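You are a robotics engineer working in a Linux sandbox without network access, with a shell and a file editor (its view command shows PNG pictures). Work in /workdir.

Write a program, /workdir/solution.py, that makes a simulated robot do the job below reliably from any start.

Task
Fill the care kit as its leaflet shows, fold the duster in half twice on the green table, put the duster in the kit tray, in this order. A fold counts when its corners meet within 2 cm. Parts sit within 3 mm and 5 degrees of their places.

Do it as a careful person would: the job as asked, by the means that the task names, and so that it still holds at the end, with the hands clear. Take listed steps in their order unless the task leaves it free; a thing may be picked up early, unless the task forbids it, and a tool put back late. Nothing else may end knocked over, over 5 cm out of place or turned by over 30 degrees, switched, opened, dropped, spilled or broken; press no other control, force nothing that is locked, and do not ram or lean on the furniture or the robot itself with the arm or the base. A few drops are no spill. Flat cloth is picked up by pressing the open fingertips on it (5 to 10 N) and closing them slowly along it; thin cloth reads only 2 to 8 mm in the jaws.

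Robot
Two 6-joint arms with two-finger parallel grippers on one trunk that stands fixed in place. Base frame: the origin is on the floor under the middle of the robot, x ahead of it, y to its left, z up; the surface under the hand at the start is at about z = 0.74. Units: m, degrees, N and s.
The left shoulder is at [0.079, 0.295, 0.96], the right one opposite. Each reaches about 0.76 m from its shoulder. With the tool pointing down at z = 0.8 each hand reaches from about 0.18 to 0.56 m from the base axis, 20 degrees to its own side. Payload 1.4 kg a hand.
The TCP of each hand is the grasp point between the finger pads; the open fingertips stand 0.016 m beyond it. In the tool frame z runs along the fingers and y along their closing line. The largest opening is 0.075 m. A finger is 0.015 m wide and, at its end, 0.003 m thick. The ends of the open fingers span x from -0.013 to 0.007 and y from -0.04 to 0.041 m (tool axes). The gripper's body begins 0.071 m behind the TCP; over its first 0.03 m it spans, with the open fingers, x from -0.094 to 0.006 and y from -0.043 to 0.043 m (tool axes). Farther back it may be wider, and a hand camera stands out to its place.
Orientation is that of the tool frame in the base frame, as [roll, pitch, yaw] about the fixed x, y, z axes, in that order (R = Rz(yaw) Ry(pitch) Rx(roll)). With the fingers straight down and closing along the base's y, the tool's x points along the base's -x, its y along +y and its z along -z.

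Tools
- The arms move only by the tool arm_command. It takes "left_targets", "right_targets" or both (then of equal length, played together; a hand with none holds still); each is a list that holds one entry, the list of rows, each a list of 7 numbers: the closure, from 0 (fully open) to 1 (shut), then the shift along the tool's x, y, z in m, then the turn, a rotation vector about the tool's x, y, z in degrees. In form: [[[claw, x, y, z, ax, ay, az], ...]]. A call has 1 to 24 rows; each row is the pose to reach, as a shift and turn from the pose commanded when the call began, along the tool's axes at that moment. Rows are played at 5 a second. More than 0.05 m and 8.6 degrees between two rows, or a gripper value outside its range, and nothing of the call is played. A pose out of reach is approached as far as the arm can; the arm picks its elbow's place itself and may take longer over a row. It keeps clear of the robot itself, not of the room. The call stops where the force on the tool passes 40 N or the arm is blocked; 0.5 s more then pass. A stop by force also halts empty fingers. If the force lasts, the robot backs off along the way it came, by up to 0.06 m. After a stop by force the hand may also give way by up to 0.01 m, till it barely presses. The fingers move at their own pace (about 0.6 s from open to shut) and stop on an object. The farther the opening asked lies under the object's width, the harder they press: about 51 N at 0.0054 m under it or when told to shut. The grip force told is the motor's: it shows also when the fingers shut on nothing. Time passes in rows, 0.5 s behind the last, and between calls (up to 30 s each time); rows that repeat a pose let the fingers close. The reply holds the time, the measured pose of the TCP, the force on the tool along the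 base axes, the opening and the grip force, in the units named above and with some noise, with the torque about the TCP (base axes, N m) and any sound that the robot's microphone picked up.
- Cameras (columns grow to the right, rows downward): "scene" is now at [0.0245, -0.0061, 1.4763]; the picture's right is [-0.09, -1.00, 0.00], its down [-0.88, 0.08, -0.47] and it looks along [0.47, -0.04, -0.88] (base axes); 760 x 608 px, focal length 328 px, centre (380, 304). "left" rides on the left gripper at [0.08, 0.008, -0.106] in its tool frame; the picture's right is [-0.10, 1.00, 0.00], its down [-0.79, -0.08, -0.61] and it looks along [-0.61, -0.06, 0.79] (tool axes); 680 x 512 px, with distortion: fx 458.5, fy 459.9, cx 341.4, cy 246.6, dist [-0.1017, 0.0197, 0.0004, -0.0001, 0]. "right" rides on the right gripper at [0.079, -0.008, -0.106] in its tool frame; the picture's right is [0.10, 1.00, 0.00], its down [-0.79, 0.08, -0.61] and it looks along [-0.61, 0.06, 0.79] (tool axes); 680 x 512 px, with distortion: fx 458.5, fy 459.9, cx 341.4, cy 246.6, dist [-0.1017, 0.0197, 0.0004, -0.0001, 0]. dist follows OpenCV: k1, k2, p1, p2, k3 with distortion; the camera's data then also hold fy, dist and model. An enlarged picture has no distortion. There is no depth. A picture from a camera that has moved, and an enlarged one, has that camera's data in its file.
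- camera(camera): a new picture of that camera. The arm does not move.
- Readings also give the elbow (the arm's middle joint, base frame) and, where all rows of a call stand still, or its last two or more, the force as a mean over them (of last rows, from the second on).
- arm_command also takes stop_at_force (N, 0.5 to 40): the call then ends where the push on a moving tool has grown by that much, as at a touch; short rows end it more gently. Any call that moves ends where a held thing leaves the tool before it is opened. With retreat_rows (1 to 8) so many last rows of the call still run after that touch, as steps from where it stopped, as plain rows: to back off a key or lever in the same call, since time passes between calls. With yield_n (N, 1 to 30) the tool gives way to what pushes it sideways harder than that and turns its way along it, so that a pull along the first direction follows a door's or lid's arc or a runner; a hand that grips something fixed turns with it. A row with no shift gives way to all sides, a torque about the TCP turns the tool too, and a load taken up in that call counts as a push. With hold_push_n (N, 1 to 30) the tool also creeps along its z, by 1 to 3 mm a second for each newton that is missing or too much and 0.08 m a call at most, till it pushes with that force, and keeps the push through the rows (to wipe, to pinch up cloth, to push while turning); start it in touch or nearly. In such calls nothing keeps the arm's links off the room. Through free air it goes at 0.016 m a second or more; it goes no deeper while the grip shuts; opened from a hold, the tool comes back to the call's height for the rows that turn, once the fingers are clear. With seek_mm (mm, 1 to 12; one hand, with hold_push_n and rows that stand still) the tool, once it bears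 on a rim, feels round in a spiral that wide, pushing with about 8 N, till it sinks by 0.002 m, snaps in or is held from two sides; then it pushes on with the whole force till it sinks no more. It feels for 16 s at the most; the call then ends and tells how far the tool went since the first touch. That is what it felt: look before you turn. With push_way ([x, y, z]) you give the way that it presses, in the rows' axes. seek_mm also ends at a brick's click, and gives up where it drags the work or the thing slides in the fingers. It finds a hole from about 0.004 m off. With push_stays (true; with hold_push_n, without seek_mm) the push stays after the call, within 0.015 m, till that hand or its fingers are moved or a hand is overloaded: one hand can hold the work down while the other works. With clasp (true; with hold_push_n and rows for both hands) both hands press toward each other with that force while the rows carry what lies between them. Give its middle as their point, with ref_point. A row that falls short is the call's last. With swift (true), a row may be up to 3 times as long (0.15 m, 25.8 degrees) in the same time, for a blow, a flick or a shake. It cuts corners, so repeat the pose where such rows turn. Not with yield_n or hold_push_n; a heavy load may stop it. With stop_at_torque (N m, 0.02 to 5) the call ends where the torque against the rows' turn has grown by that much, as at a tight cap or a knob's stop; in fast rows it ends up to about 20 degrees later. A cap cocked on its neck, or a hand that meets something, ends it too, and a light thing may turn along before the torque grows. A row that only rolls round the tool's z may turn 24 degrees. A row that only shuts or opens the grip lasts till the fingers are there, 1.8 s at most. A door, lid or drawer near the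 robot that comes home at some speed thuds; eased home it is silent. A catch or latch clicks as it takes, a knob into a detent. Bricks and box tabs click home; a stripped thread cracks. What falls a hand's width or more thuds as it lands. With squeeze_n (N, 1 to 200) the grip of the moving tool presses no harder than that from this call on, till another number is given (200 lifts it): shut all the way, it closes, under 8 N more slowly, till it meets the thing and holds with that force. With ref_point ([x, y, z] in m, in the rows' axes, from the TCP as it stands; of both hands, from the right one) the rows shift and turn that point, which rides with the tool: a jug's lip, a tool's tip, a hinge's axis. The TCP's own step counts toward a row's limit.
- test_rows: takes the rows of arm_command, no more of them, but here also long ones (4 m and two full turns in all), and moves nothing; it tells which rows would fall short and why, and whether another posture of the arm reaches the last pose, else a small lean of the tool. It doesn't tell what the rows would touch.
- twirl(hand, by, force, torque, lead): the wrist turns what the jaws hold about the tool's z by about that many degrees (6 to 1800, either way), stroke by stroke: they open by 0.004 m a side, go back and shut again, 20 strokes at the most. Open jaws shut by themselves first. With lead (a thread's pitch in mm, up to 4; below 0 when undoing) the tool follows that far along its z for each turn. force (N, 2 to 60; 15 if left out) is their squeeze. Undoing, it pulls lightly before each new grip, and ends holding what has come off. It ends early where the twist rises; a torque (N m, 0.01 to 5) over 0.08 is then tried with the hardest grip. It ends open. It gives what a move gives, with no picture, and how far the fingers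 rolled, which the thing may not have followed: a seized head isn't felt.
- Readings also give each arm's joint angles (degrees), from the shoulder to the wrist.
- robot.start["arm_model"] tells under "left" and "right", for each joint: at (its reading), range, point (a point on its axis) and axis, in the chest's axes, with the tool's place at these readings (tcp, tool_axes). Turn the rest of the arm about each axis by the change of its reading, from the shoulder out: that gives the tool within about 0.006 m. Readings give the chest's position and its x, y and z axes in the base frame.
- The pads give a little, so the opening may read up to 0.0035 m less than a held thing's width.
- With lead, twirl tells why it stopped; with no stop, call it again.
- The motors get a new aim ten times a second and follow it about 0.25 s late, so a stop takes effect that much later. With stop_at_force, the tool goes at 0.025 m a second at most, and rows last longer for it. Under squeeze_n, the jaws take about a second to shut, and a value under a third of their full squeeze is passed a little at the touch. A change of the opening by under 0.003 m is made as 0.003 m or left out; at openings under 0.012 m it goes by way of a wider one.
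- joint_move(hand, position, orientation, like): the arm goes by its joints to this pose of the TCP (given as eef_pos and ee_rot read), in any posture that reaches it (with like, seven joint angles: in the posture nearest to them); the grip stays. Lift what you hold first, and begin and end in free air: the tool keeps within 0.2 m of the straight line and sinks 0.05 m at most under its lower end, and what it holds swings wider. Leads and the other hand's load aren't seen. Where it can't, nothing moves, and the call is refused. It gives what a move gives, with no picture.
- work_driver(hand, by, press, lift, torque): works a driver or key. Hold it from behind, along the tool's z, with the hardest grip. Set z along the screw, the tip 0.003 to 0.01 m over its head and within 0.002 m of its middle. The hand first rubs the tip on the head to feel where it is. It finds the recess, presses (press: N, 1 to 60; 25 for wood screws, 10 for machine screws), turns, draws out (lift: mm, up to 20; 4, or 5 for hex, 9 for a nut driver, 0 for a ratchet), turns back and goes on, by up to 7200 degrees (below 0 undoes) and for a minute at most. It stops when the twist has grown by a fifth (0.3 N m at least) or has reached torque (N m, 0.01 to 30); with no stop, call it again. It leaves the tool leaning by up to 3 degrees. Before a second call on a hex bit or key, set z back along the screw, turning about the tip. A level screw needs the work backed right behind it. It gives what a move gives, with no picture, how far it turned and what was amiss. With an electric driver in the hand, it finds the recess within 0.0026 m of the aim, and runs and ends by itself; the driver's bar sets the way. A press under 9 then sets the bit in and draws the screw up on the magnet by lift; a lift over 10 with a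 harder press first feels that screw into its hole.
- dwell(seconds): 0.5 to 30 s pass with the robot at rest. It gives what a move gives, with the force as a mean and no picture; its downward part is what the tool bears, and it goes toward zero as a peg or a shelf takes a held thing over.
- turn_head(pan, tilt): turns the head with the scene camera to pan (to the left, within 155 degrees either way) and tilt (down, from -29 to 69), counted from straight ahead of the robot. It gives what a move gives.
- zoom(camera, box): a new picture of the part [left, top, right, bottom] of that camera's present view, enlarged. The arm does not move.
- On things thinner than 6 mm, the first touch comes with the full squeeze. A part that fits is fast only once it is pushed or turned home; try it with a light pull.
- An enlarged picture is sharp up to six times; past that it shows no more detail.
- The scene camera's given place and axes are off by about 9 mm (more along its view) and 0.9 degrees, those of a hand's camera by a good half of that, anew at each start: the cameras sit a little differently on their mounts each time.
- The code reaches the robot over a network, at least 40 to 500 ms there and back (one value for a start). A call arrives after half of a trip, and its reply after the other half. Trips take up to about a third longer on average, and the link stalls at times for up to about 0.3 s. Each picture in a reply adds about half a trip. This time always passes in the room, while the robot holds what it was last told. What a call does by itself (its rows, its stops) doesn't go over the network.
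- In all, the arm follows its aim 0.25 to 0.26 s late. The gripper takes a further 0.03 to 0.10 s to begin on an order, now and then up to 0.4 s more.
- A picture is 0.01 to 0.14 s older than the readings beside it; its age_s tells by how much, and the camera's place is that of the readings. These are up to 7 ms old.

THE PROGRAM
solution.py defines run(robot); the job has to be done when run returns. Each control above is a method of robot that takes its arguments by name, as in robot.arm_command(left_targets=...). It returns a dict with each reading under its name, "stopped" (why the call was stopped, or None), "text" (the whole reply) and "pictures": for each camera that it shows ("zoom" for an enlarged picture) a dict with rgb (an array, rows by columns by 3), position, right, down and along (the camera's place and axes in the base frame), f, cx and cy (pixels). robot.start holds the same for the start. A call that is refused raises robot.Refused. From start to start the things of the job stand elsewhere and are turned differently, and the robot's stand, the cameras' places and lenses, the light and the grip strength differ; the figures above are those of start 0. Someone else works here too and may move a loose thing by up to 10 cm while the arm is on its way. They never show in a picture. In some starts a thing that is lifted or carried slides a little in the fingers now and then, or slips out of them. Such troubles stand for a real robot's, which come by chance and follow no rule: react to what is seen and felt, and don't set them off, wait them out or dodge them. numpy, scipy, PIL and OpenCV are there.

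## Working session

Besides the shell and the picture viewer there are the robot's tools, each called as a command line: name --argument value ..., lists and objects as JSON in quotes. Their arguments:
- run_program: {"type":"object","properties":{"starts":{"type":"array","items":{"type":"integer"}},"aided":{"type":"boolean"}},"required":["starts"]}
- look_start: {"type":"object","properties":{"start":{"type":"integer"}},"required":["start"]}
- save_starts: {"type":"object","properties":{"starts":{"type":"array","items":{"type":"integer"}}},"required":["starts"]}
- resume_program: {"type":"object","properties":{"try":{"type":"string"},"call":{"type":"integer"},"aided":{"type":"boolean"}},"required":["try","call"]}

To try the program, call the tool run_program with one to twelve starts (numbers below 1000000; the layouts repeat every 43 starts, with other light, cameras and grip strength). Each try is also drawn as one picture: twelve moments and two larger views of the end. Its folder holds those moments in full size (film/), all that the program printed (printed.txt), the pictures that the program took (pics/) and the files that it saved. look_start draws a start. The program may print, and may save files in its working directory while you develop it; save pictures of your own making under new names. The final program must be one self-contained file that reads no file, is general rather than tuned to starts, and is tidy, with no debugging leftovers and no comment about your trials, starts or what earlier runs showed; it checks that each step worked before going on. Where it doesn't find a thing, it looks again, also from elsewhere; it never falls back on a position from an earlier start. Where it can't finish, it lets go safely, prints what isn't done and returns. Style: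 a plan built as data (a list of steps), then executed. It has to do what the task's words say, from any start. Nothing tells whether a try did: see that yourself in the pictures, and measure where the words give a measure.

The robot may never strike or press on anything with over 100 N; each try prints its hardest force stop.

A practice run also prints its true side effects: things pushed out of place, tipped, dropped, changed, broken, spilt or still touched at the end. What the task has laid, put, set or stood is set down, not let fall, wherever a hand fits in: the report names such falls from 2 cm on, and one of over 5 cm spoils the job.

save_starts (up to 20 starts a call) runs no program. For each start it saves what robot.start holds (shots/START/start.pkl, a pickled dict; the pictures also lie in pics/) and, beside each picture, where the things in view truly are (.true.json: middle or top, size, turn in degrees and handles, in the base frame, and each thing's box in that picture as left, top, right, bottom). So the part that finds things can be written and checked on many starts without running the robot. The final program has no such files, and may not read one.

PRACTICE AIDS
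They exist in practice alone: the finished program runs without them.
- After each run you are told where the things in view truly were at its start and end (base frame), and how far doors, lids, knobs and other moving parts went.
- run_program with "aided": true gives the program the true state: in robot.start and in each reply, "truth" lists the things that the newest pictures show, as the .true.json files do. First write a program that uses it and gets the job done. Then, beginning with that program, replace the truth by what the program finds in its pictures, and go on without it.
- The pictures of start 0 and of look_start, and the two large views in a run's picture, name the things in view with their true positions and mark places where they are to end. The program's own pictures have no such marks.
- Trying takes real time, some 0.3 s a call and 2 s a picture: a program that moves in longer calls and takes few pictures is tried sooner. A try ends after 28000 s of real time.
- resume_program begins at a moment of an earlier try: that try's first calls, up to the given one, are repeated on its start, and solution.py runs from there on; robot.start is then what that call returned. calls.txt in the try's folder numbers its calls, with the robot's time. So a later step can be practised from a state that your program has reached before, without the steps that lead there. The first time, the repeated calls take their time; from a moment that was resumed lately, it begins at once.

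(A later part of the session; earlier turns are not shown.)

```bash
cd /workdir && cat src/a_head.py src/b_geom.py src/c_view.py src/e_arm.py
```

```text
"""Fill the care kit as its leaflet shows, fold the duster twice and lay it in the kit tray."""
import re
from collections import namedtuple
from types import SimpleNamespace

import cv2
import numpy as np
from scipy import ndimage
from scipy.spatial.transform import Rotation

# ---------------------------------------------------------------- geometry

UP = np.array([0.0, 0.0, 1.0])
TABLE_Z = 0.74


def unit(v):
    v = np.asarray(v, float)
    return v / np.maximum(np.linalg.norm(v, axis=-1, keepdims=True), 1e-12)


def norm(v):
    return np.linalg.norm(v, axis=-1)


def at_height(p, z):
    return np.array([p[0], p[1], z])


def flat(v):
    return at_height(v, 0.0)


def bearing(v):
    return np.degrees(np.arctan2(v[1], v[0]))


def turned(rotvec):
    return cv2.Rodrigues(np.asarray(rotvec, float))[0]


def about_z(degrees):
    return turned(UP * np.radians(degrees))


def rotvec_of(matrix):
    return Rotation.from_matrix(matrix).as_rotvec()


def segment(a, b, n):
    """Points along a straight edge, with their tangents."""
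    a, b = np.asarray(a, float), np.asarray(b, float)
    return a + (b - a) * (np.arange(n)[:, None] + 0.5) / n, np.tile(unit(b - a), (n, 1))


def arc(centre, radius, n, start=0.0, end=2 * np.pi, axes=np.eye(3)):
    """Points along a circular edge, with their tangents."""
    a = (start + (np.arange(n) + 0.5) / n * (end - start))[:, None]
    return (centre + radius * (np.cos(a) * axes[0] + np.sin(a) * axes[1]),
            np.cos(a) * axes[1] - np.sin(a) * axes[0])


def joined(edges):
    return np.vstack([e[0] for e in edges]), np.vstack([e[1] for e in edges])


def slopes(function, x, steps):
    """How a function changes along each of the steps, as columns."""
    value = function(x)
    return np.stack([(function(x + step * 1e-3) - value) / 1e-3 for step in steps], 1)


def solve(residuals, x, mean, spread, scale, rounds=4):
    """Robust Gauss-Newton fit of x under a Gaussian prior, given as deviations or as a covariance.

    Returns x and its covariance.
    """
    root = np.diag(spread) if np.ndim(spread) == 1 else np.linalg.cholesky(spread)
    x, firmness = np.array(x, float), np.eye(len(x))
    for _ in range(rounds):
        r = residuals(x)
        if not len(r):
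            break
        jacobian = slopes(residuals, x, root.T)
        weighted = jacobian.T / (scale ** 2 + r ** 2)
        firmness = weighted @ jacobian + np.eye(len(x))
        x -= root @ np.linalg.solve(firmness, weighted @ r + np.linalg.solve(root, x - mean))
    return x, root @ np.linalg.solve(firmness, root.T)


class Pose(namedtuple("Pose", "at axes")):
    """A place and an attitude; the columns of `axes` are the frame's x, y and z."""

    def shifted(self, by):
        return Pose(self.at + by, self.axes)

    def raised_to(self, z):
        return Pose(at_height(self.at, max(z, self.at[2])), self.axes)

    def outward(self, points):
        return self.at + np.asarray(points) @ self.axes.T

    def inward(self, points):
        return (np.asarray(points) - self.at) @ self.axes

    def own(self, other):
        """Another pose, told in this one's frame."""
        return Pose(self.inward(other.at), self.axes.T @ other.axes)

    def carrying(self, other):
        """A pose that is told in this one's frame, in the base frame."""
        return Pose(self.outward(other.at), self.axes @ other.axes)

    def turned_about(self, point, turn):
        return Pose(point + turn @ (self.at - point), turn @ self.axes)

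    def toward(self, other, share):
        return Pose(self.at + (other.at - self.at) * share,
                    self.axes @ turned(rotvec_of(self.axes.T @ other.axes) * share))

    def gap(self, other):
        """The shift and the rotation vector that lead to the other pose, in this one's axes."""
        return np.r_[self.inward(other.at), rotvec_of(self.axes.T @ other.axes)]


def attitude(heading, lean):
    """The tool pointing down, its tip leaning toward the heading, its closing line level."""
    return about_z(heading) @ turned([0.0, np.radians(180 - lean), 0.0])


def placing(tool_point, at, axes):
    """The pose that brings a point of the tool to a place."""
    return Pose(at - axes @ tool_point, axes)

# ---------------------------------------------------------------- pictures

class View:
    """A picture and its camera. The columns of `axes` are right, down and along.

    `tones` holds log brightness and the log ratios of red and of blue to green, less the colour cast.
    """

    def __init__(self, picture, cast=None):
        cast = (0.0, 0.0) if cast is None else cast
        self.rgb = np.asarray(picture["rgb"], np.float32)
        self.eye = np.array(picture["position"], float)
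        self.axes = Rotation.from_matrix(np.array([picture[k] for k in ("right", "down", "along")]).T).as_matrix()
        self.focal = np.array([picture["f"], picture.get("fy", picture["f"])])
        self.centre = np.array([picture["cx"], picture["cy"]]) - 0.5
        self.lens = np.array(picture.get("dist", (0.0, 0.0)), float)[:2]
        self.size = np.array(self.rgb.shape[1::-1])
        self.smooth = cv2.GaussianBlur(self.rgb, (0, 0), 0.9)
        red, green, blue = np.log(cv2.GaussianBlur(self.rgb, (0, 0), 1.2) + 8).transpose(2, 0, 1)
        self.tones = np.dstack([green, red - green - cast[0], blue - green - cast[1]]).astype(np.float32)

    def placed(self, eye, axes):
        view = object.__new__(View)
        view.__dict__.update(self.__dict__, eye=eye, axes=axes)
        return view

    def nudged(self, x):
        """The same picture, its camera shifted and turned along its own axes."""
        return self.placed(self.eye + self.axes @ x[:3], self.axes @ turned(x[3:6]))

    def bend(self, n):
        r2 = np.minimum((n * n).sum(-1, keepdims=True), 2.0)
        return 1 + self.lens[0] * r2 + self.lens[1] * r2 * r2

    def project(self, points):
        v = (np.asarray(points) - self.eye) @ self.axes
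        n = v[..., :2] / np.maximum(v[..., 2:], 1e-3)
        return n * self.bend(n) * self.focal + self.centre

    def ray(self, pixels):
        n = seen = (np.asarray(pixels, float) - self.centre) / self.focal
        for _ in range(6):
            n = seen / self.bend(n)
        return np.concatenate([n, np.ones_like(n[..., :1])], -1) @ self.axes.T

    def on_plane(self, pixels, z):
        ray = self.ray(pixels)
        return self.eye + ray * (z - self.eye[2]) / np.minimum(ray[..., 2:], -1e-3)

    def shows(self, pixels, margin=2):
        return ((pixels >= margin) & (pixels < self.size - 1 - margin)).all(-1)

    def pixels_per_mm(self, point):
        return self.focal[0] * 1e-3 / ((point - self.eye) @ self.axes[:, 2])

    def normals(self, points, tangents):
        """Where edge points appear, and the direction across the edge there."""
        pixels = self.project(points)
        along = unit(self.project(points + tangents * 1e-4) - pixels)
        return pixels, np.stack([-along[:, 1], along[:, 0]], 1)


def sample(image, pixels):
    """The image's values at a two-dimensional array of pixels."""
    pixels = np.clip(pixels, -1, 4000).astype(np.float32)
    parts = [cv2.remap(image, pixels[i:i + 30000], None, cv2.INTER_LINEAR, borderMode=cv2.BORDER_REPLICATE)
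             for i in range(0, len(pixels), 30000)]
    return np.concatenate(parts).reshape(*pixels.shape[:2], -1)


def largest_patch(mask):
    count, labels, stats, _ = cv2.connectedComponentsWithStats(mask.astype(np.uint8))
    return labels == 1 + stats[1:, cv2.CC_STAT_AREA].argmax() if count > 1 else np.zeros(mask.shape, bool)


def border(mask):
    """The pixels round a mask's largest patch, in order."""
    contours = cv2.findContours(mask.astype(np.uint8), cv2.RETR_EXTERNAL, cv2.CHAIN_APPROX_NONE)[0]
    return max(contours, key=cv2.contourArea)[:, 0].astype(float) if contours else np.zeros((0, 2))


Edges = namedtuple("Edges", "index pixels normals")


def find_edges(view, points, tangents, reach, image=None, free=None):
    """For each point of a model edge, the strongest edge in the picture within `reach` pixels across it."""
    image = view.smooth if image is None else image
    pixels, normals = view.normals(points, tangents)
    offsets = np.arange(-reach - 0.5, reach + 0.6, 0.5)
    profile = sample(image, pixels[:, None] + normals[:, None] * offsets[:, None])
    slope = norm(profile[:, 2:] - profile[:, :-2])
    peak = np.clip(slope.argmax(1), 1, slope.shape[1] - 2)
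    before, top, after = (slope[np.arange(len(peak)), peak + k] for k in (-1, 0, 1))
    offset = offsets[peak + 1] + 0.25 * (before - after) / np.minimum(before - 2 * top + after, -1e-6)
    good = (top >= before) & (top >= after) & (top > 1.5) & view.shows(pixels, reach + 1)
    if free is not None:
        good &= sample(free, pixels[:, None])[:, 0, 0] > 0.5
    return Edges(np.flatnonzero(good), (pixels + normals * offset[:, None])[good], normals[good])


def misfit(view, points, edges):
    """How many pixels the model's points lie off the edges found for them."""
    return ((view.project(points[edges.index]) - edges.pixels) * edges.normals).sum(1)


def edge_worth(view, image, pixels, normals, step, free=None):
    """Near 1 where the image has an edge across the normal, else near 0 or below."""
    along = normals[..., ::-1] * (1, -1)
    across, along = (norm(sample(image, pixels + way * step) - sample(image, pixels - way * step)) for way in (normals, along))
    worth = (across - along) / (across + along + 12) * view.shows(pixels)
    return worth if free is None else worth * sample(free, pixels)[..., 0]


def best_shift(view, points, tangents, reach, image, free=None):
    """The shift in pixels that lays a model's edges best on the picture's."""
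    pixels, normals = view.normals(points, tangents)
    step = max(1.5, reach / 25)
    steps = np.arange(-reach, reach + 0.1, step)
    shifts = np.stack(np.meshgrid(steps, steps), -1).reshape(-1, 1, 2)
    worth = edge_worth(view, cv2.GaussianBlur(image, (0, 0), step / 1.5), pixels + shifts, normals, step, free)
    return shifts[worth.sum(1).argmax(), 0]


def masked(view, free, points, margin):
    """The mask without the pixels that a convex thing covers."""
    hull, free = cv2.convexHull(np.round(np.clip(view.project(points), -9000, 9000)).astype(np.int32)), free.copy()
    cv2.fillConvexPoly(free, hull, 0.0)
    cv2.polylines(free, [hull], True, 0.0, 1 + int(2 * margin))
    return free


def fit_model(view, model, x, spread, reaches, free=None):
    """Lays the edges that `model` gives for x on the picture. Returns x and the share of the visible ones that match."""
    mean = np.array(x, float)
    for reach in reaches:
        found = find_edges(view, *model(x), reach, free=free)
        x = solve(lambda x: misfit(view, model(x)[0], found), x, mean, spread, reach / 3)[0]
    points = model(x)[0]
    pixels = view.project(points)
    visible = view.shows(pixels, 4) * (1 if free is None else sample(free, pixels[:, None])[:, 0, 0])
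    near = max(1.2, 0.6 * view.pixels_per_mm(points.mean(0)))
    return x, (np.abs(misfit(view, points, found)) < near).sum() / max(visible.sum(), 0.35 * len(points))


# ---------------------------------------------------------------- the arms

WIDEST = 0.075
WRIST = np.array([-0.044, 0.0, -0.1663])
UPPER_ARM, FOREARM, WRIST_LINK, SHOULDER_OUT = 0.264, 0.2522, 0.074, 0.02
FINGERTIP = np.array([0.003, 0.0, 0.016])
TIP_CORNERS = np.array([[0.005, -0.0392, 0.016], [0.005, 0.0392, 0.016]])
# A finger's sections from its tip back: z, thickness, and x of its two edges.
FINGER = np.array([[0.016, 0.0035, -0.004, 0.006], [0.011, 0.0045, -0.011, 0.006],
                   [-0.010, 0.0085, -0.030, 0.006], [-0.054, 0.025, -0.074, 0.006], [-0.071, 0.027, -0.094, 0.006]])

# What the readings leave out, and how large each part of it may be.
JOINTS, SAG, BASE_SHIFT, BASE_TURN, LINKS, MOUNT = (slice(a, b) for a, b in
                                                    ((0, 6), (6, 9), (9, 12), (12, 15), (15, 18), (18, 24)))
BIAS_SPREAD = np.r_[0.012, 0.025, 0.025, 0.045, 0.035, 0.035, 0.035, 0.06, 0.1,
                    0.014, 0.01, 0.005, 0.007, 0.014, 0.007, [0.002] * 3, [0.004] * 3, [0.007] * 3]
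DRIFT = np.diag(np.r_[BIAS_SPREAD[:MOUNT.start] * 0.025, np.zeros(6)] ** 2)
PLAY = np.diag(np.r_[[0.0006] * 3, [0.002] * 3] ** 2)


def finger_points(opening, side):
    """Points all over one finger, in the tool frame."""
    z = np.r_[np.arange(0.016, -0.02, -0.004), np.arange(-0.02, -0.072, -0.0085)]
    thick, back, front = (np.interp(-z, -FINGER[:, 0], column) for column in FINGER.T[1:])
    return np.vstack([np.c_[back + (front - back) * a, side * (opening / 2 + thick * b), z]
                      for a in np.linspace(0, 1, 6) for b in (0, 1)])


def box_points(low, high, pitch=0.012):
    return np.stack(np.meshgrid(*(np.linspace(a, b, 2 + int((b - a) / pitch)) for a, b in zip(low, high))), -1).reshape(-1, 3)


HAND = np.vstack([box_points((-0.094, -0.05, -0.101), (0.006, 0.05, -0.071), 0.015),
                  box_points((0.068, -0.028, -0.137), (0.108, 0.028, -0.097), 0.01),
                  box_points((0.0, -0.02, -0.16), (0.07, 0.02, -0.11), 0.02),
                  box_points((-0.075, -0.035, -0.2), (-0.01, 0.035, -0.1), 0.02)])


class Arm:
    """One arm. Its readings are some degrees off, so it learns their bias from what its camera sees."""

    def __init__(self, name, start):
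        self.name, self.side = name, 1 if name == "left" else -1
        self.base = np.array([0.06, 0.3 * self.side, 0.96])
        self.bias, self.doubt = np.zeros(len(BIAS_SPREAD)), np.diag(BIAS_SPREAD ** 2)
        self.opening = WIDEST
        self.update(start)

    def update(self, reply):
        angles = reply[self.name + "_ee_rot"]
        self.reading = Pose(np.array(reply[self.name + "_eef_pos"], float),
                            Rotation.from_euler("xyz", angles, degrees=True).as_matrix())
        self.width, self.squeeze = reply[self.name + "_gripper_width"], reply[self.name + "_grasp_force"]
        self.force = np.array(reply[self.name + "_ft_force"], float)

    def skeleton(self, reading):
        """Shoulder, elbow, the two wrist joints, and the axis that the arm bends about."""
        wrist = reading.outward(WRIST)
        ahead = unit(flat(wrist - self.base))
        across = np.cross(UP, ahead)
        pitch = wrist - WRIST_LINK * unit(reading.axes[:, 2] - across * (reading.axes[:, 2] @ across))
        shoulder = self.base + SHOULDER_OUT * ahead
        span, line = norm(pitch - shoulder), unit(pitch - shoulder)
        along = (span ** 2 + UPPER_ARM ** 2 - FOREARM ** 2) / (2 * span)
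        elbow = shoulder + line * along + np.cross(line, across) * np.sqrt(max(UPPER_ARM ** 2 - along ** 2, 0.0))
        return shoulder, elbow, pitch, wrist, across

    def true(self, reading, bias=None):
        """Where the tool is when it reads so."""
        bias = self.bias if bias is None else bias
        *chain, across = self.skeleton(reading)
        links = unit(np.diff(chain, axis=0))
        axes = UP, across, across, across, np.cross(across, links[2]), reading.axes[:, 2]
        weight = reading.outward([-0.03, 0.0, -0.11])
        turns = bias[JOINTS].copy()
        turns[1:4] += bias[SAG] * ((weight - chain[:3]) @ np.cross(across, UP))
        pose = reading.shifted(bias[LINKS] @ links)
        for point, axis, turn in reversed(list(zip([self.base, *chain, chain[3]], axes, turns))):
            pose = pose.turned_about(point, turned(axis * turn))
        return pose.turned_about(self.base, turned(bias[BASE_TURN])).shifted(bias[BASE_SHIFT])

    def aim(self, pose):
        """What the tool has to read to be at a pose."""
        reading = pose
        for _ in range(3):
            got = self.true(reading)
            reading = Pose(reading.at + pose.at - got.at, pose.axes @ got.axes.T @ reading.axes)
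        return reading

    @property
    def pose(self):
        return self.true(self.reading)

    def leeway(self, pose):
        """How far a pose is inside the arm's limits, a degree of a joint counting as 2 mm. Below 0 it is outside."""
        reading = self.aim(pose)
        shoulder, elbow, pitch, wrist, across = self.skeleton(reading)
        link, forearm, span = unit(wrist - pitch), unit(pitch - elbow), norm(pitch - shoulder)
        bend = np.degrees(np.arctan2(np.cross(forearm, link) @ across, forearm @ link))
        roll = np.degrees(np.arccos(np.clip(reading.axes[:, 0] @ np.cross(across, link), -1, 1)))
        return min(UPPER_ARM + FOREARM - span, span - 0.13, norm(flat(wrist - self.base)) - 0.09,
                   0.002 * (88 - abs(bend - 13.8)), 0.002 * (118 - roll))

    def reaches(self, pose, spare=0.01):
        return self.leeway(pose) > spare

    def drawn_in(self, pose):
        """The pose, moved toward the arm's base as far as its reach requires."""
        inward = unit(flat(self.base - pose.at))
        nearer = (pose.shifted(inward * way) for way in np.arange(0, 0.2, 0.004))
        return next((p for p in nearer if self.reaches(p)), pose)

    def heading_to(self, point):
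        return bearing(point - self.base)

    def camera(self, view, bias):
        """Where the camera was that took a picture at the present reading."""
        tool = self.true(self.reading, bias)
        axes = tool.axes @ turned(bias[MOUNT][3:]) @ self.reading.axes.T @ view.axes
        return Pose(tool.outward(self.reading.inward(view.eye) + bias[MOUNT][:3]), axes)

    def free_of_hand(self, view):
        """1 where the picture shows the room, 0 where it may show the hand itself."""
        free, pose = np.ones(view.size[::-1], np.float32), self.pose
        shapes = [finger_points(self.width, side) for side in (-1, 1)]
        for shape in shapes + [box_points((-0.09, -0.068, -0.085), (0.008, 0.068, -0.062))]:
            free = masked(view, free, pose.outward(shape), 3 * view.pixels_per_mm(pose.at))
        return free

    def learn_tips(self, view, pixels):
        """Takes in where the corners of the open fingertips appear in a picture."""
        def residuals(bias):
            corners = self.true(self.reading, bias).outward(TIP_CORNERS)
            return (view.placed(*self.camera(view, bias)).project(corners) - pixels).ravel()

        for scale in (40.0, 8.0):
            bias = solve(residuals, self.bias, self.bias, self.doubt, scale, 8)[0]
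        self.bias, self.doubt = solve(residuals, bias, self.bias, self.doubt, 1.5)

    def learn(self, view, fit):
        """Takes in a picture of known things. Returns it in its true place, and the tool's pose by it, or None.

        `fit` gets the picture where it should be and the covariance of that; it returns a nudge and its covariance.
        """
        expected = self.camera(view, self.bias)
        self.doubt = self.doubt + DRIFT
        tool = self.pose #D
        slope = slopes(lambda bias: expected.gap(self.camera(view, bias)), self.bias, np.eye(len(self.bias)) * 0.01) / 0.01
        prior = slope @ self.doubt @ slope.T + PLAY
        found = fit(view.placed(*expected), prior)
        if found is None or found[0] @ np.linalg.solve(prior, found[0]) > 100:
            print('   learn', self.name, 'FAILED', found is not None and mm(found[0])) #D
            return view.placed(*expected), None
        gain = self.doubt @ slope.T @ np.linalg.inv(prior)
        self.bias = self.bias + gain @ found[0]
        self.doubt = self.doubt - gain @ (prior - found[1]) @ gain.T
        seen, expected = view.placed(*expected).nudged(found[0]), self.camera(view, self.bias)
        print('   learn', self.name, mm(self.pose.at - tool.at), mm(Pose(seen.eye, seen.axes).carrying(expected.own(self.pose)).at - self.pose.at)) #D
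        return seen, Pose(seen.eye, seen.axes).carrying(expected.own(self.pose))


# ---------------------------------------------------------------- moving and looking

ROWS_A_CALL = 24
TRAVEL_Z = 0.88


def row_count(start, end, step, degrees):
    gap = start.gap(end)
    return int(max(norm(gap[:3]) / step, np.degrees(norm(gap[3:])) / degrees)) + 1


class Trouble(Exception):
    """Something that the job needs has not worked."""


class Body:
    """The robot's controls, in true poses."""

    def __init__(self, robot):
        self.robot = robot
        self.left, self.right = self.arms = Arm("left", robot.start), Arm("right", robot.start)
        self.stopped = None

    def call(self, control, **arguments):
        reply = getattr(self.robot, control)(**arguments)
        for arm in self.arms:
            arm.update(reply)
        self.stopped = reply["stopped"]
        return reply["text"]

    def picture(self, camera, box=None):
        if box is None:
            return self.robot.camera(camera=camera)["pictures"][camera]
        return self.robot.zoom(camera=camera, box=[int(v) for v in box])["pictures"]["zoom"]

    def play(self, rows, limp=False, **options):
        """Plays, for each arm, rows of (reading, opening). Returns whether they ran to their end.

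        A limp load may seem to leave the jaws while it shifts in them; then the rows go on.
        """
        while any(rows.values()):
            limits = (0.1, 18) if options.get("swift") else (0.045, 8)
            lead_in = max(row_count(arm.reading, steps[0][0], *limits) for arm, steps in rows.items())
            targets = {}
            for arm, steps in rows.items():
                steps[:1] = [(arm.reading.toward(steps[0][0], (i + 1) / lead_in), steps[0][1]) for i in range(lead_in)]
                gaps = [(arm.reading.gap(reading), opening) for reading, opening in steps[:ROWS_A_CALL]]
                targets[arm.name + "_targets"] = [[[float(1 - opening / WIDEST), *gap[:3].tolist(), *np.degrees(gap[3:]).tolist()]
                                                   for gap, opening in gaps]]
            last = re.search(r"stopped in row (\d+)", self.call("arm_command", **targets, **options))
            played = max(int(last[1]), 1) if last else ROWS_A_CALL
            for arm, steps in rows.items():
                arm.opening = steps[:played][-1][1]
                del steps[:played]
            if self.stopped and not (limp and "left the tool" in self.stopped):
                return False
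        return True

    def rows_through(self, paths, step, degrees=6.5, before=None):
        """Rows that take each arm through its poses in straight lines, the arms in step with each other."""
        rows = before or {arm: [] for arm in paths}
        for poses in zip(*paths.values()):
            legs = {arm: (rows[arm][-1][0] if rows[arm] else arm.reading, arm.aim(pose)) for arm, pose in zip(paths, poses)}
            count = max(row_count(a, b, step, degrees) for a, b in legs.values())
            for arm, (a, b) in legs.items():
                rows[arm] += [(a.toward(b, (i + 1) / count), arm.opening) for i in range(count)]
        return rows

    def move(self, paths, step=0.03, **options):
        return self.play(self.rows_through(paths, step), **options)

    def settle(self, poses, within=0.001, tries=3):
        """Corrects what the soft joints have left of a move. Small turns are let be, as they would unsettle the place."""
        for _ in range(tries):
            off = {}
            for arm, pose in poses.items():
                gap = arm.pose.gap(pose)
                if norm(gap[3:]) > 0.02:
                    off[arm] = [pose]
                elif norm(gap[:3]) > within:
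                    off[arm] = [arm.pose._replace(at=pose.at)]
            if not off or not self.move(off, step=0.01):
                return

    def grip(self, arms, opening, rows=1, **options):
        steps = {arm: [(arm.reading, w) for w in np.linspace(arm.opening, opening, rows + 1)[1:]] for arm in arms}
        return self.play(steps, **options)

    def travel(self, arm, pose, height=TRAVEL_Z):
        """Goes up, over everything on the table, and down to a pose. The wrist never rolls round by its back."""
        start, end = arm.pose.raised_to(height), pose.raised_to(height)
        ring = min(0.25, *(norm(flat(p.at - arm.base)) for p in (start, end)))
        swings = [arm.heading_to(p.at) for p in (start, end)]
        rolls = [(bearing(np.cross(p.axes[:, 1], UP)) - swing + 180) % 360 - 180 for p, swing in zip((start, end), swings)]
        upright = [Pose(p.at, about_z(-swing - roll) @ p.axes) for p, swing, roll in zip((start, end), swings, rolls)]
        path = []
        for share in np.linspace(0, 1, 5):
            at, axes = upright[0].toward(upright[1], share)
            at = at + unit(flat(at - arm.base)) * max(0.0, ring - norm(flat(at - arm.base)))
            path.append(arm.drawn_in(Pose(at, about_z(arm.heading_to(at) + np.interp(share, (0, 1), rolls)) @ axes)))
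        rows = self.rows_through({arm: path[:1] * 2}, 0.04)
        rows = self.rows_through({arm: path[1:] + path[-1:]}, 0.08, 15, rows)
        if not self.play(self.rows_through({arm: [pose]}, 0.03, before=rows), swift=True):
            raise Trouble(f"the {arm.name} arm was stopped on its way: {self.stopped}")

    def park(self, arm):
        """Takes an arm aside, out of the head's view of the table."""
        pose = Pose(arm.base + (0.07, 0.26 * arm.side, 0.02), attitude(75 * arm.side, 0))
        if norm(arm.pose.at - pose.at) > 0.05:
            self.travel(arm, pose)


def leaning(arm, tool_point, at, turn=0.0, least=0, most=56):
    """The least leaning pose within reach that brings a point of the tool to a place, or None."""
    for lean in range(least, most + 1, 2):
        pose = placing(tool_point, at, attitude(arm.heading_to(at) + turn, lean))
        if arm.reaches(pose):
            return pose
    return None
```

```bash
cd /workdir && cat src/g_cell.py src/d_things.py dev/devx.py dev/ka.py
```

```text
# ---------------------------------------------------------------- the workplace

HEAD_TILT = 54
# Where each hand looks at the duster from: ahead and outward of its middle, height, turn and lean.
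SIGHTS = ((-0.10, 0.04, 0.97, 0, 0), (-0.03, 0.0, 0.93, 35, 10), (-0.14, 0.10, 0.89, 0, 28), (0.03, 0.10, 0.90, -30, 20),
          (0.08, 0.03, 0.88, 0, 30), (-0.06, -0.10, 0.88, 0, 14), (-0.10, 0.02, 0.88, -35, 4))


class Cell(Body):
    """The robot with what it knows of its table."""

    def __init__(self, robot):
        super().__init__(robot)
        self.head = self.table = self.rim = self.tray = self.leaflet = None
        self.parts, self.seated, self.loads = {}, set(), {}
        self.mount, self.casts = np.zeros(6), {}

    def from_head(self, at=None, half_width=0.28):
        """A picture from the head, whole or enlarged about a point."""
        box = None
        if at is not None:
            half = np.array([1.0, 0.8]) * half_width * 1000 * self.head.pixels_per_mm(at)
            middle = np.clip(self.head.project(at), half, self.head.size - half)
            box = np.r_[middle - half, middle + half]
        return View(self.picture("scene", box), self.casts["scene"]).nudged(self.mount)

    def from_hand(self, arm, box=None):
        """A picture from a hand at rest, in the place that its readings give."""
        self.call("dwell", seconds=0.5)
        picture = self.picture(arm.name, box)
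        if self.casts.get(arm.name) is None and box is None:
            self.casts[arm.name] = colour_cast(View(picture))
        return View(picture, self.casts.get(arm.name))

    def survey_table(self):
        for arm in self.arms:
            self.park(arm)
        for pan, tilt in ((0, HEAD_TILT), (0, HEAD_TILT + 8), (10, HEAD_TILT), (-10, HEAD_TILT)):
            self.call("turn_head", pan=pan, tilt=tilt)
            picture = self.picture("scene")
            self.casts["scene"] = colour_cast(View(picture))
            self.head, self.mount = View(picture, self.casts["scene"]), np.zeros(6)
            place = find_rectangle(self.head, greenness(self.head), TABLE_SIZE, TABLE_Z, 20)
            if place is None:
                continue
            close = [self.from_head(at_height(place, TABLE_Z) + (x, y, 0)) for x in (-0.16, 0.16) for y in (0.25, -0.25)]
            self.table, self.mount, matching = fit_table(self.head, close, place)
            if matching > 120:
                self.head = self.head.nudged(self.mount)
                return
        raise Trouble("the green table was not found")

    def survey_duster(self):
        rim = duster_rim(self.from_head())
        if rim is None:
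            raise Trouble("the duster was not found")
        self.rim = duster_rim(self.from_head(rim[0].mean(0), 0.27))

    def unhidden(self, view, free=None, but=None):
        """The mask without the pixels that known parts cover."""
        free = np.ones(view.size[::-1], np.float32) if free is None else free
        for part, pose in self.parts.items():
            if part is not but and (pose.at - view.eye) @ view.axes[:, 2] > 0.05:
                free = masked(view, free, part_points(part, pose), 2)
        return free

    def survey_tray(self):
        """Finds the tray, and with it the parts that sit in it. Returns a close picture of it."""
        for middle in (at_height(self.table, TABLE_Z), None):
            wide = self.from_head(middle, 0.55)
            rough = find_rectangle(wide, (1 - greenness(wide)) * (1 - yellowness(wide)), TRAY_SIZE, BLOCK_TOP, 44)
            if rough is None:
                continue
            view = self.from_head(at_height(rough, BLOCK_TOP) + (0.02, 0, 0), 0.2)
            self.parts = {part: standing(hole_floor(rough, part)) for part in self.seated}
            tray = fit_tray(view, rough, self.unhidden(view))
            if tray is not None:
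                self.tray, self.leaflet = tray, leaflet_end(wide, self.table)
                self.parts = {part: standing(hole_floor(tray, part)) for part in self.seated}
                return view
        raise Trouble("the kit tray was not found")

    def sits_in_hole(self, view, part):
        hole = hole_floor(self.tray, part)
        pose = find_part(view, sunk(part), spots_round(hole, 0.014, 0.014, 0.001), self.unhidden(view, but=part))
        print('   sits', part.name, pose is not None and mm(pose.at - hole)) #D
        return pose is not None and norm(pose.at - hole) < 0.0045

    def search(self, view, part, free=None, fallen=False):
        """Looks for a part in a picture, on the table and in the tray."""
        spots = spots_round(at_height(self.table, TABLE_Z), *TABLE_SIZE / 2, 0.003 if fallen else 0.002)
        in_tray = level_pose(self.tray).inward(spots)
        on_tray = (np.abs(in_tray[:, :2]) < TRAY_SIZE / 2).all(1)
        spots[on_tray, 2] = np.where(in_tray[on_tray, 0] > BLOCK_FRONT, BLOCK_TOP, TRAY_FLOOR)
        room = (spots[:, 1] > self.leaflet) | (spots[:, 0] < self.table[0] + 0.09)
        for other, pose in self.parts.items():
            room &= norm((spots - pose.at)[:, :2]) > other.drums[0][0] + part.drums[0][0] - 0.004
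        attitudes = [about_z(turn) @ ON_ITS_SIDE for turn in range(0, 360, 12)] if fallen else [UPRIGHT]
        pose = find_part(view, part, spots[room] + UP * part.drums[0][0] * fallen, self.unhidden(view, free), attitudes)
        if pose is not None:
            self.parts[part] = pose

    def views_of_table(self):
        """Ever closer pictures of the table, from the head and then from the hands, each with its mask."""
        middle = at_height(self.table, TABLE_Z)
        for x, y, half_width in ((-0.05, 0.22, 0.37), (-0.12, -0.2, 0.28), (-0.14, 0.2, 0.3), (0.1, 0.28, 0.26)):
            yield self.from_head(middle + (x, y, 0), half_width), None
        for arm, x, y in ((self.left, -0.2, 0.3), (self.left, 0.0, 0.3), (self.left, -0.2, 0.05), (self.right, -0.2, -0.2)):
            self.travel(arm, arm.drawn_in(Pose(middle + (x - 0.08, y, 0.23), attitude(0, 0))))
            view = self.sight(arm)[0]
            free = arm.free_of_hand(view)
            self.park(arm)
            yield view, free

    def survey_kit(self, wanted):
        """Finds tray, duster and parts anew; for a wanted part that doesn't show, looks again from elsewhere."""
        for arm in self.arms:
            self.park(arm)
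        if self.sits_in_hole(self.survey_tray(), wanted):
            self.seated.add(wanted)
            self.parts[wanted] = standing(hole_floor(self.tray, wanted))
            return
        self.survey_duster()
        for count, (view, free) in enumerate(self.views_of_table()):
            for part in PARTS:
                if part not in self.parts:
                    self.search(view, part, free)
            if wanted not in self.parts and count:
                self.search(view, wanted, free, fallen=True)
            if wanted in self.parts:
                return
        raise Trouble(f"the {wanted.name} was not found on the table")

    def landmarks(self, eye):
        points, tangents = table_edges(self.table)
        open_side = (points[:, 0] < self.table[0]) | (points[:, 1] > self.table[1] + 0.2)
        edges = [self.rim, (points[open_side], tangents[open_side])]
        return joined(edges if self.tray is None else edges + [tray_edges(self.tray)])

    def sight(self, arm, edges=None, carried=None):
        """A picture from a hand in its true place, and the tool's pose by the known edges in it, or None."""
        def fit(view, prior):
            free = self.unhidden(view, arm.free_of_hand(view))
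            if carried is not None:
                free = masked(view, free, carried, 6)
            return fit_edges(view, prior, edges or self.landmarks(view.eye), free)

        seen = arm.learn(self.from_hand(arm), fit)
        keep(self, arm, *seen) #D
        return seen

    def find_fingertips(self, arm):
        middle = self.rim[0].mean(0)
        for height, back in ((0.88, 0.08), (0.91, 0.1), (0.86, 0.04)):
            self.travel(arm, leaning(arm, np.zeros(3), at_height(middle - back * unit(flat(middle - arm.base)), height)))
            view = self.from_hand(arm, (150, 66, 530, 352))
            pixels = fingertip_pixels(view, view.project(arm.reading.outward(TIP_CORNERS)))
            if pixels is not None:
                return arm.learn_tips(view, pixels)
        raise Trouble(f"the {arm.name} fingertips could not be made out")

    def calibrate(self, arm):
        self.grip([arm], WIDEST)
        self.find_fingertips(arm)
        middle, seen = flat(self.rim[0].mean(0)), 0
        for ahead, outward, height, turn, lean in SIGHTS:
            pose = leaning(arm, np.zeros(3), middle + (ahead, outward * arm.side, height), turn * arm.side, lean)
            if pose is not None:
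                self.travel(arm, pose)
                seen += self.sight(arm)[1] is not None
        self.park(arm)
        if seen < 4:
            raise Trouble(f"the {arm.name} hand's camera did not recognise the table")

# ---------------------------------------------------------------- table and duster

TABLE_SIZE = np.array([0.616, 0.897])
TABLE_TONE = np.array([-0.12, -0.12])
DUSTER_SIDE = 0.323
DUSTER_Z = TABLE_Z + 0.001


def colour_cast(view):
    """The camera's colour cast, judged by the green table top, or None if too little of that shows."""
    pixels = np.stack(np.meshgrid(*(np.arange(0, n, 4) for n in view.size)), -1)
    level, red, blue = view.tones[::4, ::4].transpose(2, 0, 1)
    spot = view.on_plane(pixels, TABLE_Z)
    table = ((np.abs(spot[..., 0] - 0.53) < 0.3) & (np.abs(spot[..., 1]) < 0.55) & (level > 4.2)
             & (np.abs(red + blue + 0.26) < 0.09) & (np.abs(red - blue - 0.03) < 0.25))
    if table.sum() < 300:
        return None
    return np.array([np.median(red[table]), np.median(blue[table])]) - TABLE_TONE


def greenness(view):
    """About 1 on the green table, lit or in shadow, and 0 on everything else."""
    red, blue = view.tones[..., 1], view.tones[..., 2]
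    return np.clip((-red - blue - 0.09) / 0.1, 0, 1) * np.clip((0.22 - red + blue) / 0.1, 0, 1)


def yellowness(view):
    """About 1 on the yellow duster and 0 on the table, the tray and the robot."""
    red, blue = view.tones[..., 1], view.tones[..., 2]
    return np.clip((-blue - 0.27) / 0.14, 0, 1) * np.clip((-red - blue - 0.27) / 0.1, 0, 1)


def table_corners(place):
    signs = np.array([[-1, 1], [-1, -1], [1, -1], [1, 1]])
    corners = np.c_[signs * TABLE_SIZE / 2, np.zeros(4)] @ about_z(np.degrees(place[2])).T
    return corners + (place[0], place[1], TABLE_Z)


def table_edges(place, near_side=True):
    c = table_corners(place)
    return joined([segment(c[i], c[(i + 1) % 4], 80) for i in range(0 if near_side else 1, 4)])


def find_rectangle(view, mask, size, z, turns):
    """Middle and turn of the level rectangle that a mask of the picture fills best, roughly, or None."""
    cell, best = 0.005, (0.25, None)
    inner, outer = (np.round((size + grown) / cell / 2).astype(int) * 2 for grown in (0.0, 0.06))
    band = np.pad(np.pad(np.zeros(inner - 12), 6, constant_values=1), 6, constant_values=-1).astype(np.float32)
    grid = np.stack(np.meshgrid(np.arange(-0.1, 1.3, cell), np.arange(-0.9, 0.9, cell), [z], indexing="ij"), -1)[:, :, 0]
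    for turn in range(-turns, turns + 1, 2):
        spots = grid @ about_z(turn).T
        score = cv2.matchTemplate(sample(mask, view.project(spots))[..., 0], band, cv2.TM_CCORR) / (band > 0).sum()
        if score.max() > best[0]:
            row, column = np.array(np.unravel_index(score.argmax(), score.shape)) + outer // 2
            best = score.max(), np.r_[spots[row, column, :2], np.radians(turn)]
    return best[1]


def fit_table(wide, close, place):
    """Lays the table's rim on its pictures. Returns the table's place and the scene camera's mounting error.

    The robot's stand may hide the near side, so that side counts only at the end, and only where it agrees.
    """
    mean = np.r_[np.zeros(6), place]
    sigma = np.r_[0.005, 0.005, 0.009, [0.009] * 3, 0.1, 0.1, 0.1]
    x, green = mean, {id(view): greenness(view) for view in [wide] + close}
    for views, reach, near_side in (([wide], 9, False), ([wide], 4, False), (close, 6, False), (close, 3, False),
                                    (close, 5, True), (close, 3, True)):
        points, tangents = table_edges(x[6:], near_side)
        seen = []
        for view in views:
            edges = find_edges(view.nudged(x), points, tangents, reach, green[id(view)] * 100)
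            sides = edges.pixels[:, None] + edges.normals[:, None] * np.array([-7, -4, 4, 7])[:, None]
            across = sample(green[id(view)], sides)[..., 0] if len(sides) else np.zeros((0, 4))
            clean = (across[:, :2].min(1) > 0.7) & (across[:, 2:].max(1) < 0.4)
            seen.append((view, Edges(*(part[clean] for part in edges))))

        def residuals(x):
            points = table_edges(x[6:], near_side)[0]
            return np.concatenate([misfit(view.nudged(x), points, edges) for view, edges in seen])

        x = solve(residuals, x, mean, sigma, reach / 3)[0]
    return x[6:], x[:6], int((np.abs(residuals(x)) < 1).sum())


def duster_rim(view, z=DUSTER_Z):
    """The duster's outline on the table, anticlockwise with a point every 4 mm, or None."""
    mask = cv2.morphologyEx((yellowness(view) > 0.5).astype(np.uint8), cv2.MORPH_OPEN, np.ones((3, 3)))
    pixels = border(mask)
    if len(pixels) < 100:
        return None
    points = ndimage.gaussian_filter1d(view.on_plane(pixels, z), 2, axis=0, mode="wrap")
    way = np.r_[0, np.cumsum(norm(np.diff(points, axis=0)))]
    points = np.stack([np.interp(np.arange(0, way[-1], 0.004), way, c) for c in points.T], 1)
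    tangents = unit(np.roll(points, -1, 0) - np.roll(points, 1, 0))
    edges = find_edges(view, points, tangents, 3)
    points[edges.index] = view.on_plane(edges.pixels, z)
    return points, tangents


def duster_corners(rim):
    """The four corners on an outline: near left, near right, far right, far left."""
    points = rim[0]
    turn = (cv2.minAreaRect((points[:, :2] * 1000).astype(np.float32))[2] + 45) % 90 - 45
    corners = []
    for way in (135, 225, 315, 45):
        tip = (points @ about_z(turn + way)[:, 0]).argmax()
        sides = [points[(tip + sign * np.arange(2, 7)) % len(points), :2] for sign in (-1, 1)]
        normals = np.array([np.linalg.svd(side - side.mean(0))[2][1] for side in sides])
        offsets = [normal @ (side.mean(0) - points[tip, :2]) for normal, side in zip(normals, sides)]
        step = np.linalg.lstsq(normals, offsets, rcond=0.3)[0]
        corners.append(points[tip] + np.r_[step, 0.0] * (norm(step) < 0.006))
    return np.array(corners)


def fingertip_pixels(view, expected):
    """Where the two dark fingertips end in a picture that has the duster behind them, or None."""
    level, tips = view.smooth.max(2), []
    for column, row in expected.astype(int):
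        left, top = max(column - 110, 0), max(row - 110, 0)
        window = level[top:row + 130, left:column + 110]
        dark, light = np.percentile(window, 3), np.median(window[:40])
        rows, columns = np.nonzero(largest_patch(window < (2 * dark + light) / 3))
        if light < 1.7 * dark or len(rows) < 500 or rows.min() < 5:
            return None
        tips.append([left + columns[rows <= rows.min() + 4].mean(), top + rows.min() - 1.0])
    return np.array(tips)


def contrast(view):
    """The picture as colour more than brightness, so that shadows count for little."""
    return view.tones * np.float32([25, 150, 150])


def fit_edges(view, prior, edges, free):
    """The nudge that lays known edges on a picture and its covariance, or None if too few of them match."""
    colours, x = contrast(view), np.zeros(6)
    wander = view.focal[0] * np.sqrt(np.trace(prior[3:, 3:]) + np.trace(prior[:3, :3]) / 0.3 ** 2)
    x[3:5] = best_shift(view, *edges, np.clip(3 * wander, 30, 90), colours, free)[::-1] * (1, -1) / view.focal
    for reach in [r for r in (20, 13) if r < 2 * wander] + [9, 6, 4, 3]:
        found = find_edges(view.nudged(x), *edges, reach, colours if reach > 4 else None, free)
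        x, spread = solve(lambda x: misfit(view.nudged(x), edges[0], found), x, np.zeros(6), prior, reach / 3)
    matching = (np.abs(misfit(view.nudged(x), edges[0], found)) < 1.4).sum()
    print('   match', matching, len(found.index)) #D
    if matching < max(18, (0.6 if matching > 40 else 0.75) * len(found.index)):
        return None
    return x, np.linalg.inv((np.linalg.inv(spread) + 7 * np.linalg.inv(prior)) / 8)


import pickle, time
np.set_printoptions(precision=3,suppress=True,linewidth=170)
LAY={0: [0.423, 0.032, 0.535, -0.02], 1: [0.499, -0.004, 0.585, -0.07], 2: [0.413, 0.119, 0.535, 0.08], 3: [0.499, 0.02, 0.585, -0.02], 4: [0.439, 0.134, 0.535, 0.08], 5: [0.474, 0.029, 0.585, -0.02], 6: [0.479, 0.073, 0.585, 0.03], 7: [0.445, -0.034, 0.535, -0.07], 8: [0.434, 0.024, 0.535, -0.02], 9: [0.51, 0.149, 0.585, 0.08], 10: [0.489, 0.084, 0.585, 0.03], 11: [0.488, -0.079, 0.585, -0.12], 12: [0.475, -0.006, 0.585, -0.07], 13: [0.467, 0.133, 0.585, 0.08], 14: [0.537, 0.109, 0.635, 0.03], 15: [0.488, 0.064, 0.585, 0.03], 16: [0.4, 0.08, 0.485, 0.03], 17: [0.524, 0.063, 0.635, 0.03], 18: [0.504, 0.03, 0.585, -0.02], 19: [0.426, -0.011, 0.535, -0.07], 20: [0.42, 0.011, 0.535, -0.02], 21: [0.408, 0.133, 0.535, 0.08], 22: [0.378, 0.077, 0.485, 0.03], 23: [0.506, -0.032, 0.585, -0.07], 24: [0.457, 0.019, 0.585, -0.02], 25: [0.465, 0.018, 0.585, -0.02], 26: [0.427, -0.013, 0.535, -0.07], 27: [0.459, -0.087, 0.585, -0.12], 28: [0.435, 0.049, 0.535, -0.02], 29: [0.549, 0.019, 0.635, -0.02], 30: [0.452, 0.068, 0.535, 0.03], 31: [0.47, -0.03, 0.585, -0.07], 32: [0.539, 0.084, 0.635, 0.03], 33: [0.536, -0.031, 0.635, -0.07], 34: [0.5, 0.069, 0.585, 0.03], 35: [0.533, 0.014, 0.635, -0.02], 36: [0.497, 0.062, 0.585, 0.03], 37: [0.484, 0.116, 0.585, 0.03], 38: [0.487, 0.066, 0.585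, 0.03], 39: [0.503, 0.123, 0.585, 0.08], 40: [0.422, -0.031, 0.535, -0.07], 41: [0.469, 0.074, 0.585, 0.03], 42: [0.528, 0.115, 0.635, 0.08]}
def layout(robot):
    T=robot.start['truth']; k=[t for t in T if t['name']=='duster'][0]['centre'][:2]+[t for t in T if t['name']=='green table'][0]['top'][:2]
    return min(LAY,key=lambda s:norm(np.subtract(LAY[s],k)))
def to_map(c,P):
    t=c.true_table; return (np.array(P,float)-[t[0],t[1],0])@about_z(np.degrees(c.table[2])).T+[c.table[0],c.table[1],0]
def setup(robot,arms=(0,1)):
    c=Cell(robot); c.true_table=[t for t in robot.start['truth'] if t['name']=='green table'][0]['top']
    c.survey_table(); c.survey_duster()
    for i in arms: c.calibrate(c.arms[i])
    return c
def shot(c,at,w=0.25):
    half=np.array([1,.8])*w*1000*c.head.pixels_per_mm(at); m=c.head.project(at)
    return c.robot.zoom(camera='scene',box=[int(v) for v in np.r_[m-half,m+half]])['truth']
def cloth(c,tag,at=None,w=.25):
    T=shot(c,c.rim[0].mean(0) if at is None else at,w); t=[t for t in T if t['name']=='duster'][0]; C=to_map(c,t['own_corners'])
    open('tags.txt','a').write(f"{tag.replace(' ','_')} {c.robot.pics}\n")
    print(tag,(C*1e3-[0,0,740]).round().astype(int).tolist(),'top',t['top_z'],'open',t['lies_open']); return C
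def mm(v): return (np.asarray(v)*1e3).round(1).tolist()
import builtins, traceback
_log=open('log.txt','w')
def print(*a): builtins.print(*a,file=_log,flush=True)
class Proxy:
    def __init__(s,r): s.r=r; s.start=r.start; s.Refused=r.Refused; s.f=open('replies.txt','w'); s.n=0; s.pics=0
    def __getattr__(s,name):
        def call(**k):
            r=getattr(s.r,name)(**k); s.n+=1; s.pics+=name in('camera','zoom')
            if name in('camera','zoom'): s.truth=r.get('truth',[])
            s.f.write(f"#{s.n} {name} { {a:(len(b[0]) if 'targets' in a else b) for a,b in k.items()} }\n")
            if name not in('camera','zoom'): s.f.write(r['text']+'\n')
            s.f.flush(); return r
        return call
def run(robot):
    t0=time.time()
    try: experiment(Proxy(robot))
    except Exception: print(traceback.format_exc()[-600:])
    print('real',round(time.time()-t0))
def dump(c,name):
    c.call('dwell',seconds=.5); print('DUMP',name,c.robot.n)
    slim=lambda v:{k:x for k,x in v.__dict__.items() if k not in('rgb','smooth','tones')}
    pickle.dump(dict(arms=[(a.bias,a.doubt,a.opening) for a in c.arms],head=slim(c.head),rest={k:v for k,v in c.__dict__.items() if k not in('robot','left','right','arms','head')}),open(name+'.pkl','wb'))
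def restore(robot,path):
    S=pickle.load(open(path,'rb')); c=Cell(robot); c.__dict__.update(S['rest']); c.head=object.__new__(View); c.head.__dict__.update(S['head'])
    for a,(b,d,o) in zip(c.arms,S['arms']): a.bias,a.doubt,a.opening=b,d,o
    return c
def next_job():
    import json; Q=json.load(open('/workdir/dev/queue.json')); json.dump(Q[1:],open('/workdir/dev/queue.json','w')); print('JOB',Q[0]); return Q[0]
def cached(robot,s,run='033',name='fold2'):
    c=restore(robot,f'/workdir/runs/{run}_start{s}/{name}.pkl'); c.left.opening=c.right.opening=WIDEST
    c.park(c.left); c.park(c.right); c.call('turn_head',pan=0,tilt=HEAD_TILT); return c

def truth_of(c,part,at):
    T=[t for t in c.robot.truth if t['name']==part.name.replace('dark ','').replace('light ','')]
    if not T: return None
    t=min(T,key=lambda t:norm((to_map(c,t['centre'])-at)[:2])); p=to_map(c,t['centre']); p[2]=t['foot_top_z'][0]
    return 'err',mm(at-p),t['tilt']
def ready(robot):
    s=layout(robot); path=f'/workdir/dev/cal/{s}.pkl'
    if os.path.exists(path) and not FRESH:
        c=restore(robot,path); c.left.opening=c.right.opening=WIDEST; c.park(c.left); c.park(c.right); c.call('turn_head',pan=0,tilt=HEAD_TILT)
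    else:
        c=setup(robot); dump(c,path[:-4])
    c.x0=c.table[0]-.308; return c,s
import os
FRESH=False; WRONG=np.zeros(3)
def tag(c,t): open('tags.txt','a').write(f"{t} {c.robot.pics}\n")
def topple(c,part,turn):
    c.survey_kit(part); arm=c.left
    load=pick_up(c,arm,part,best_grasp(c,arm,c.parts[part],part,opening_for(part,.011),[g for g in upright_grasps(part) if g.tips==max(part.tips)]))
    spot=at_height(c.rim[0].mean(0)+[-.03,0,0],.741); carry(c,arm,load,holding(arm,load,spot))
    p=Pose(spot+UP*.045,attitude(turn,-5)); q=p.carrying(load.held)
    if q.axes[2,2]>.85: p=Pose(p.at,attitude(turn,-25))
    p=p.shifted(UP*(.743-part_points(part,p.carrying(load.held))[:,2].min())); go(c,arm,[p.shifted(UP*.015),p],.01); let_go_of(c,arm,load,.02); print('TOPPLED')
def experiment(robot):
    global WRONG
    c,s=ready(robot); WRONG=np.array({30:(.003,0,0)}.get(s,(0,0,0)))
    for part in PARTS:
        print('PART',part.name,robot.n,robot.pics); tag(c,part.name.split()[0])
        turn={(0,'dark'):0,(0,'light'):-70,(8,'oil'):-30,(8,'light'):20}.get((s,part.name.split()[0]))
        if turn is not None: topple(c,part,turn)
        seat_part(c,part)

KEEP=[]
def keep(c,a,view,seen):
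    KEEP.append(dict(pic=c.robot.pics,arm=a.name,eye=view.eye,axes=view.axes,tool=tuple(seen or a.pose),ok=seen is not None,width=a.width,tray=c.tray,parts={p.name:tuple(v) for p,v in c.parts.items()},load=c.loads.get(a) and (c.loads[a].part.name,tuple(c.loads[a].held))))
    pickle.dump(KEEP,open('keep.pkl','wb'))
```

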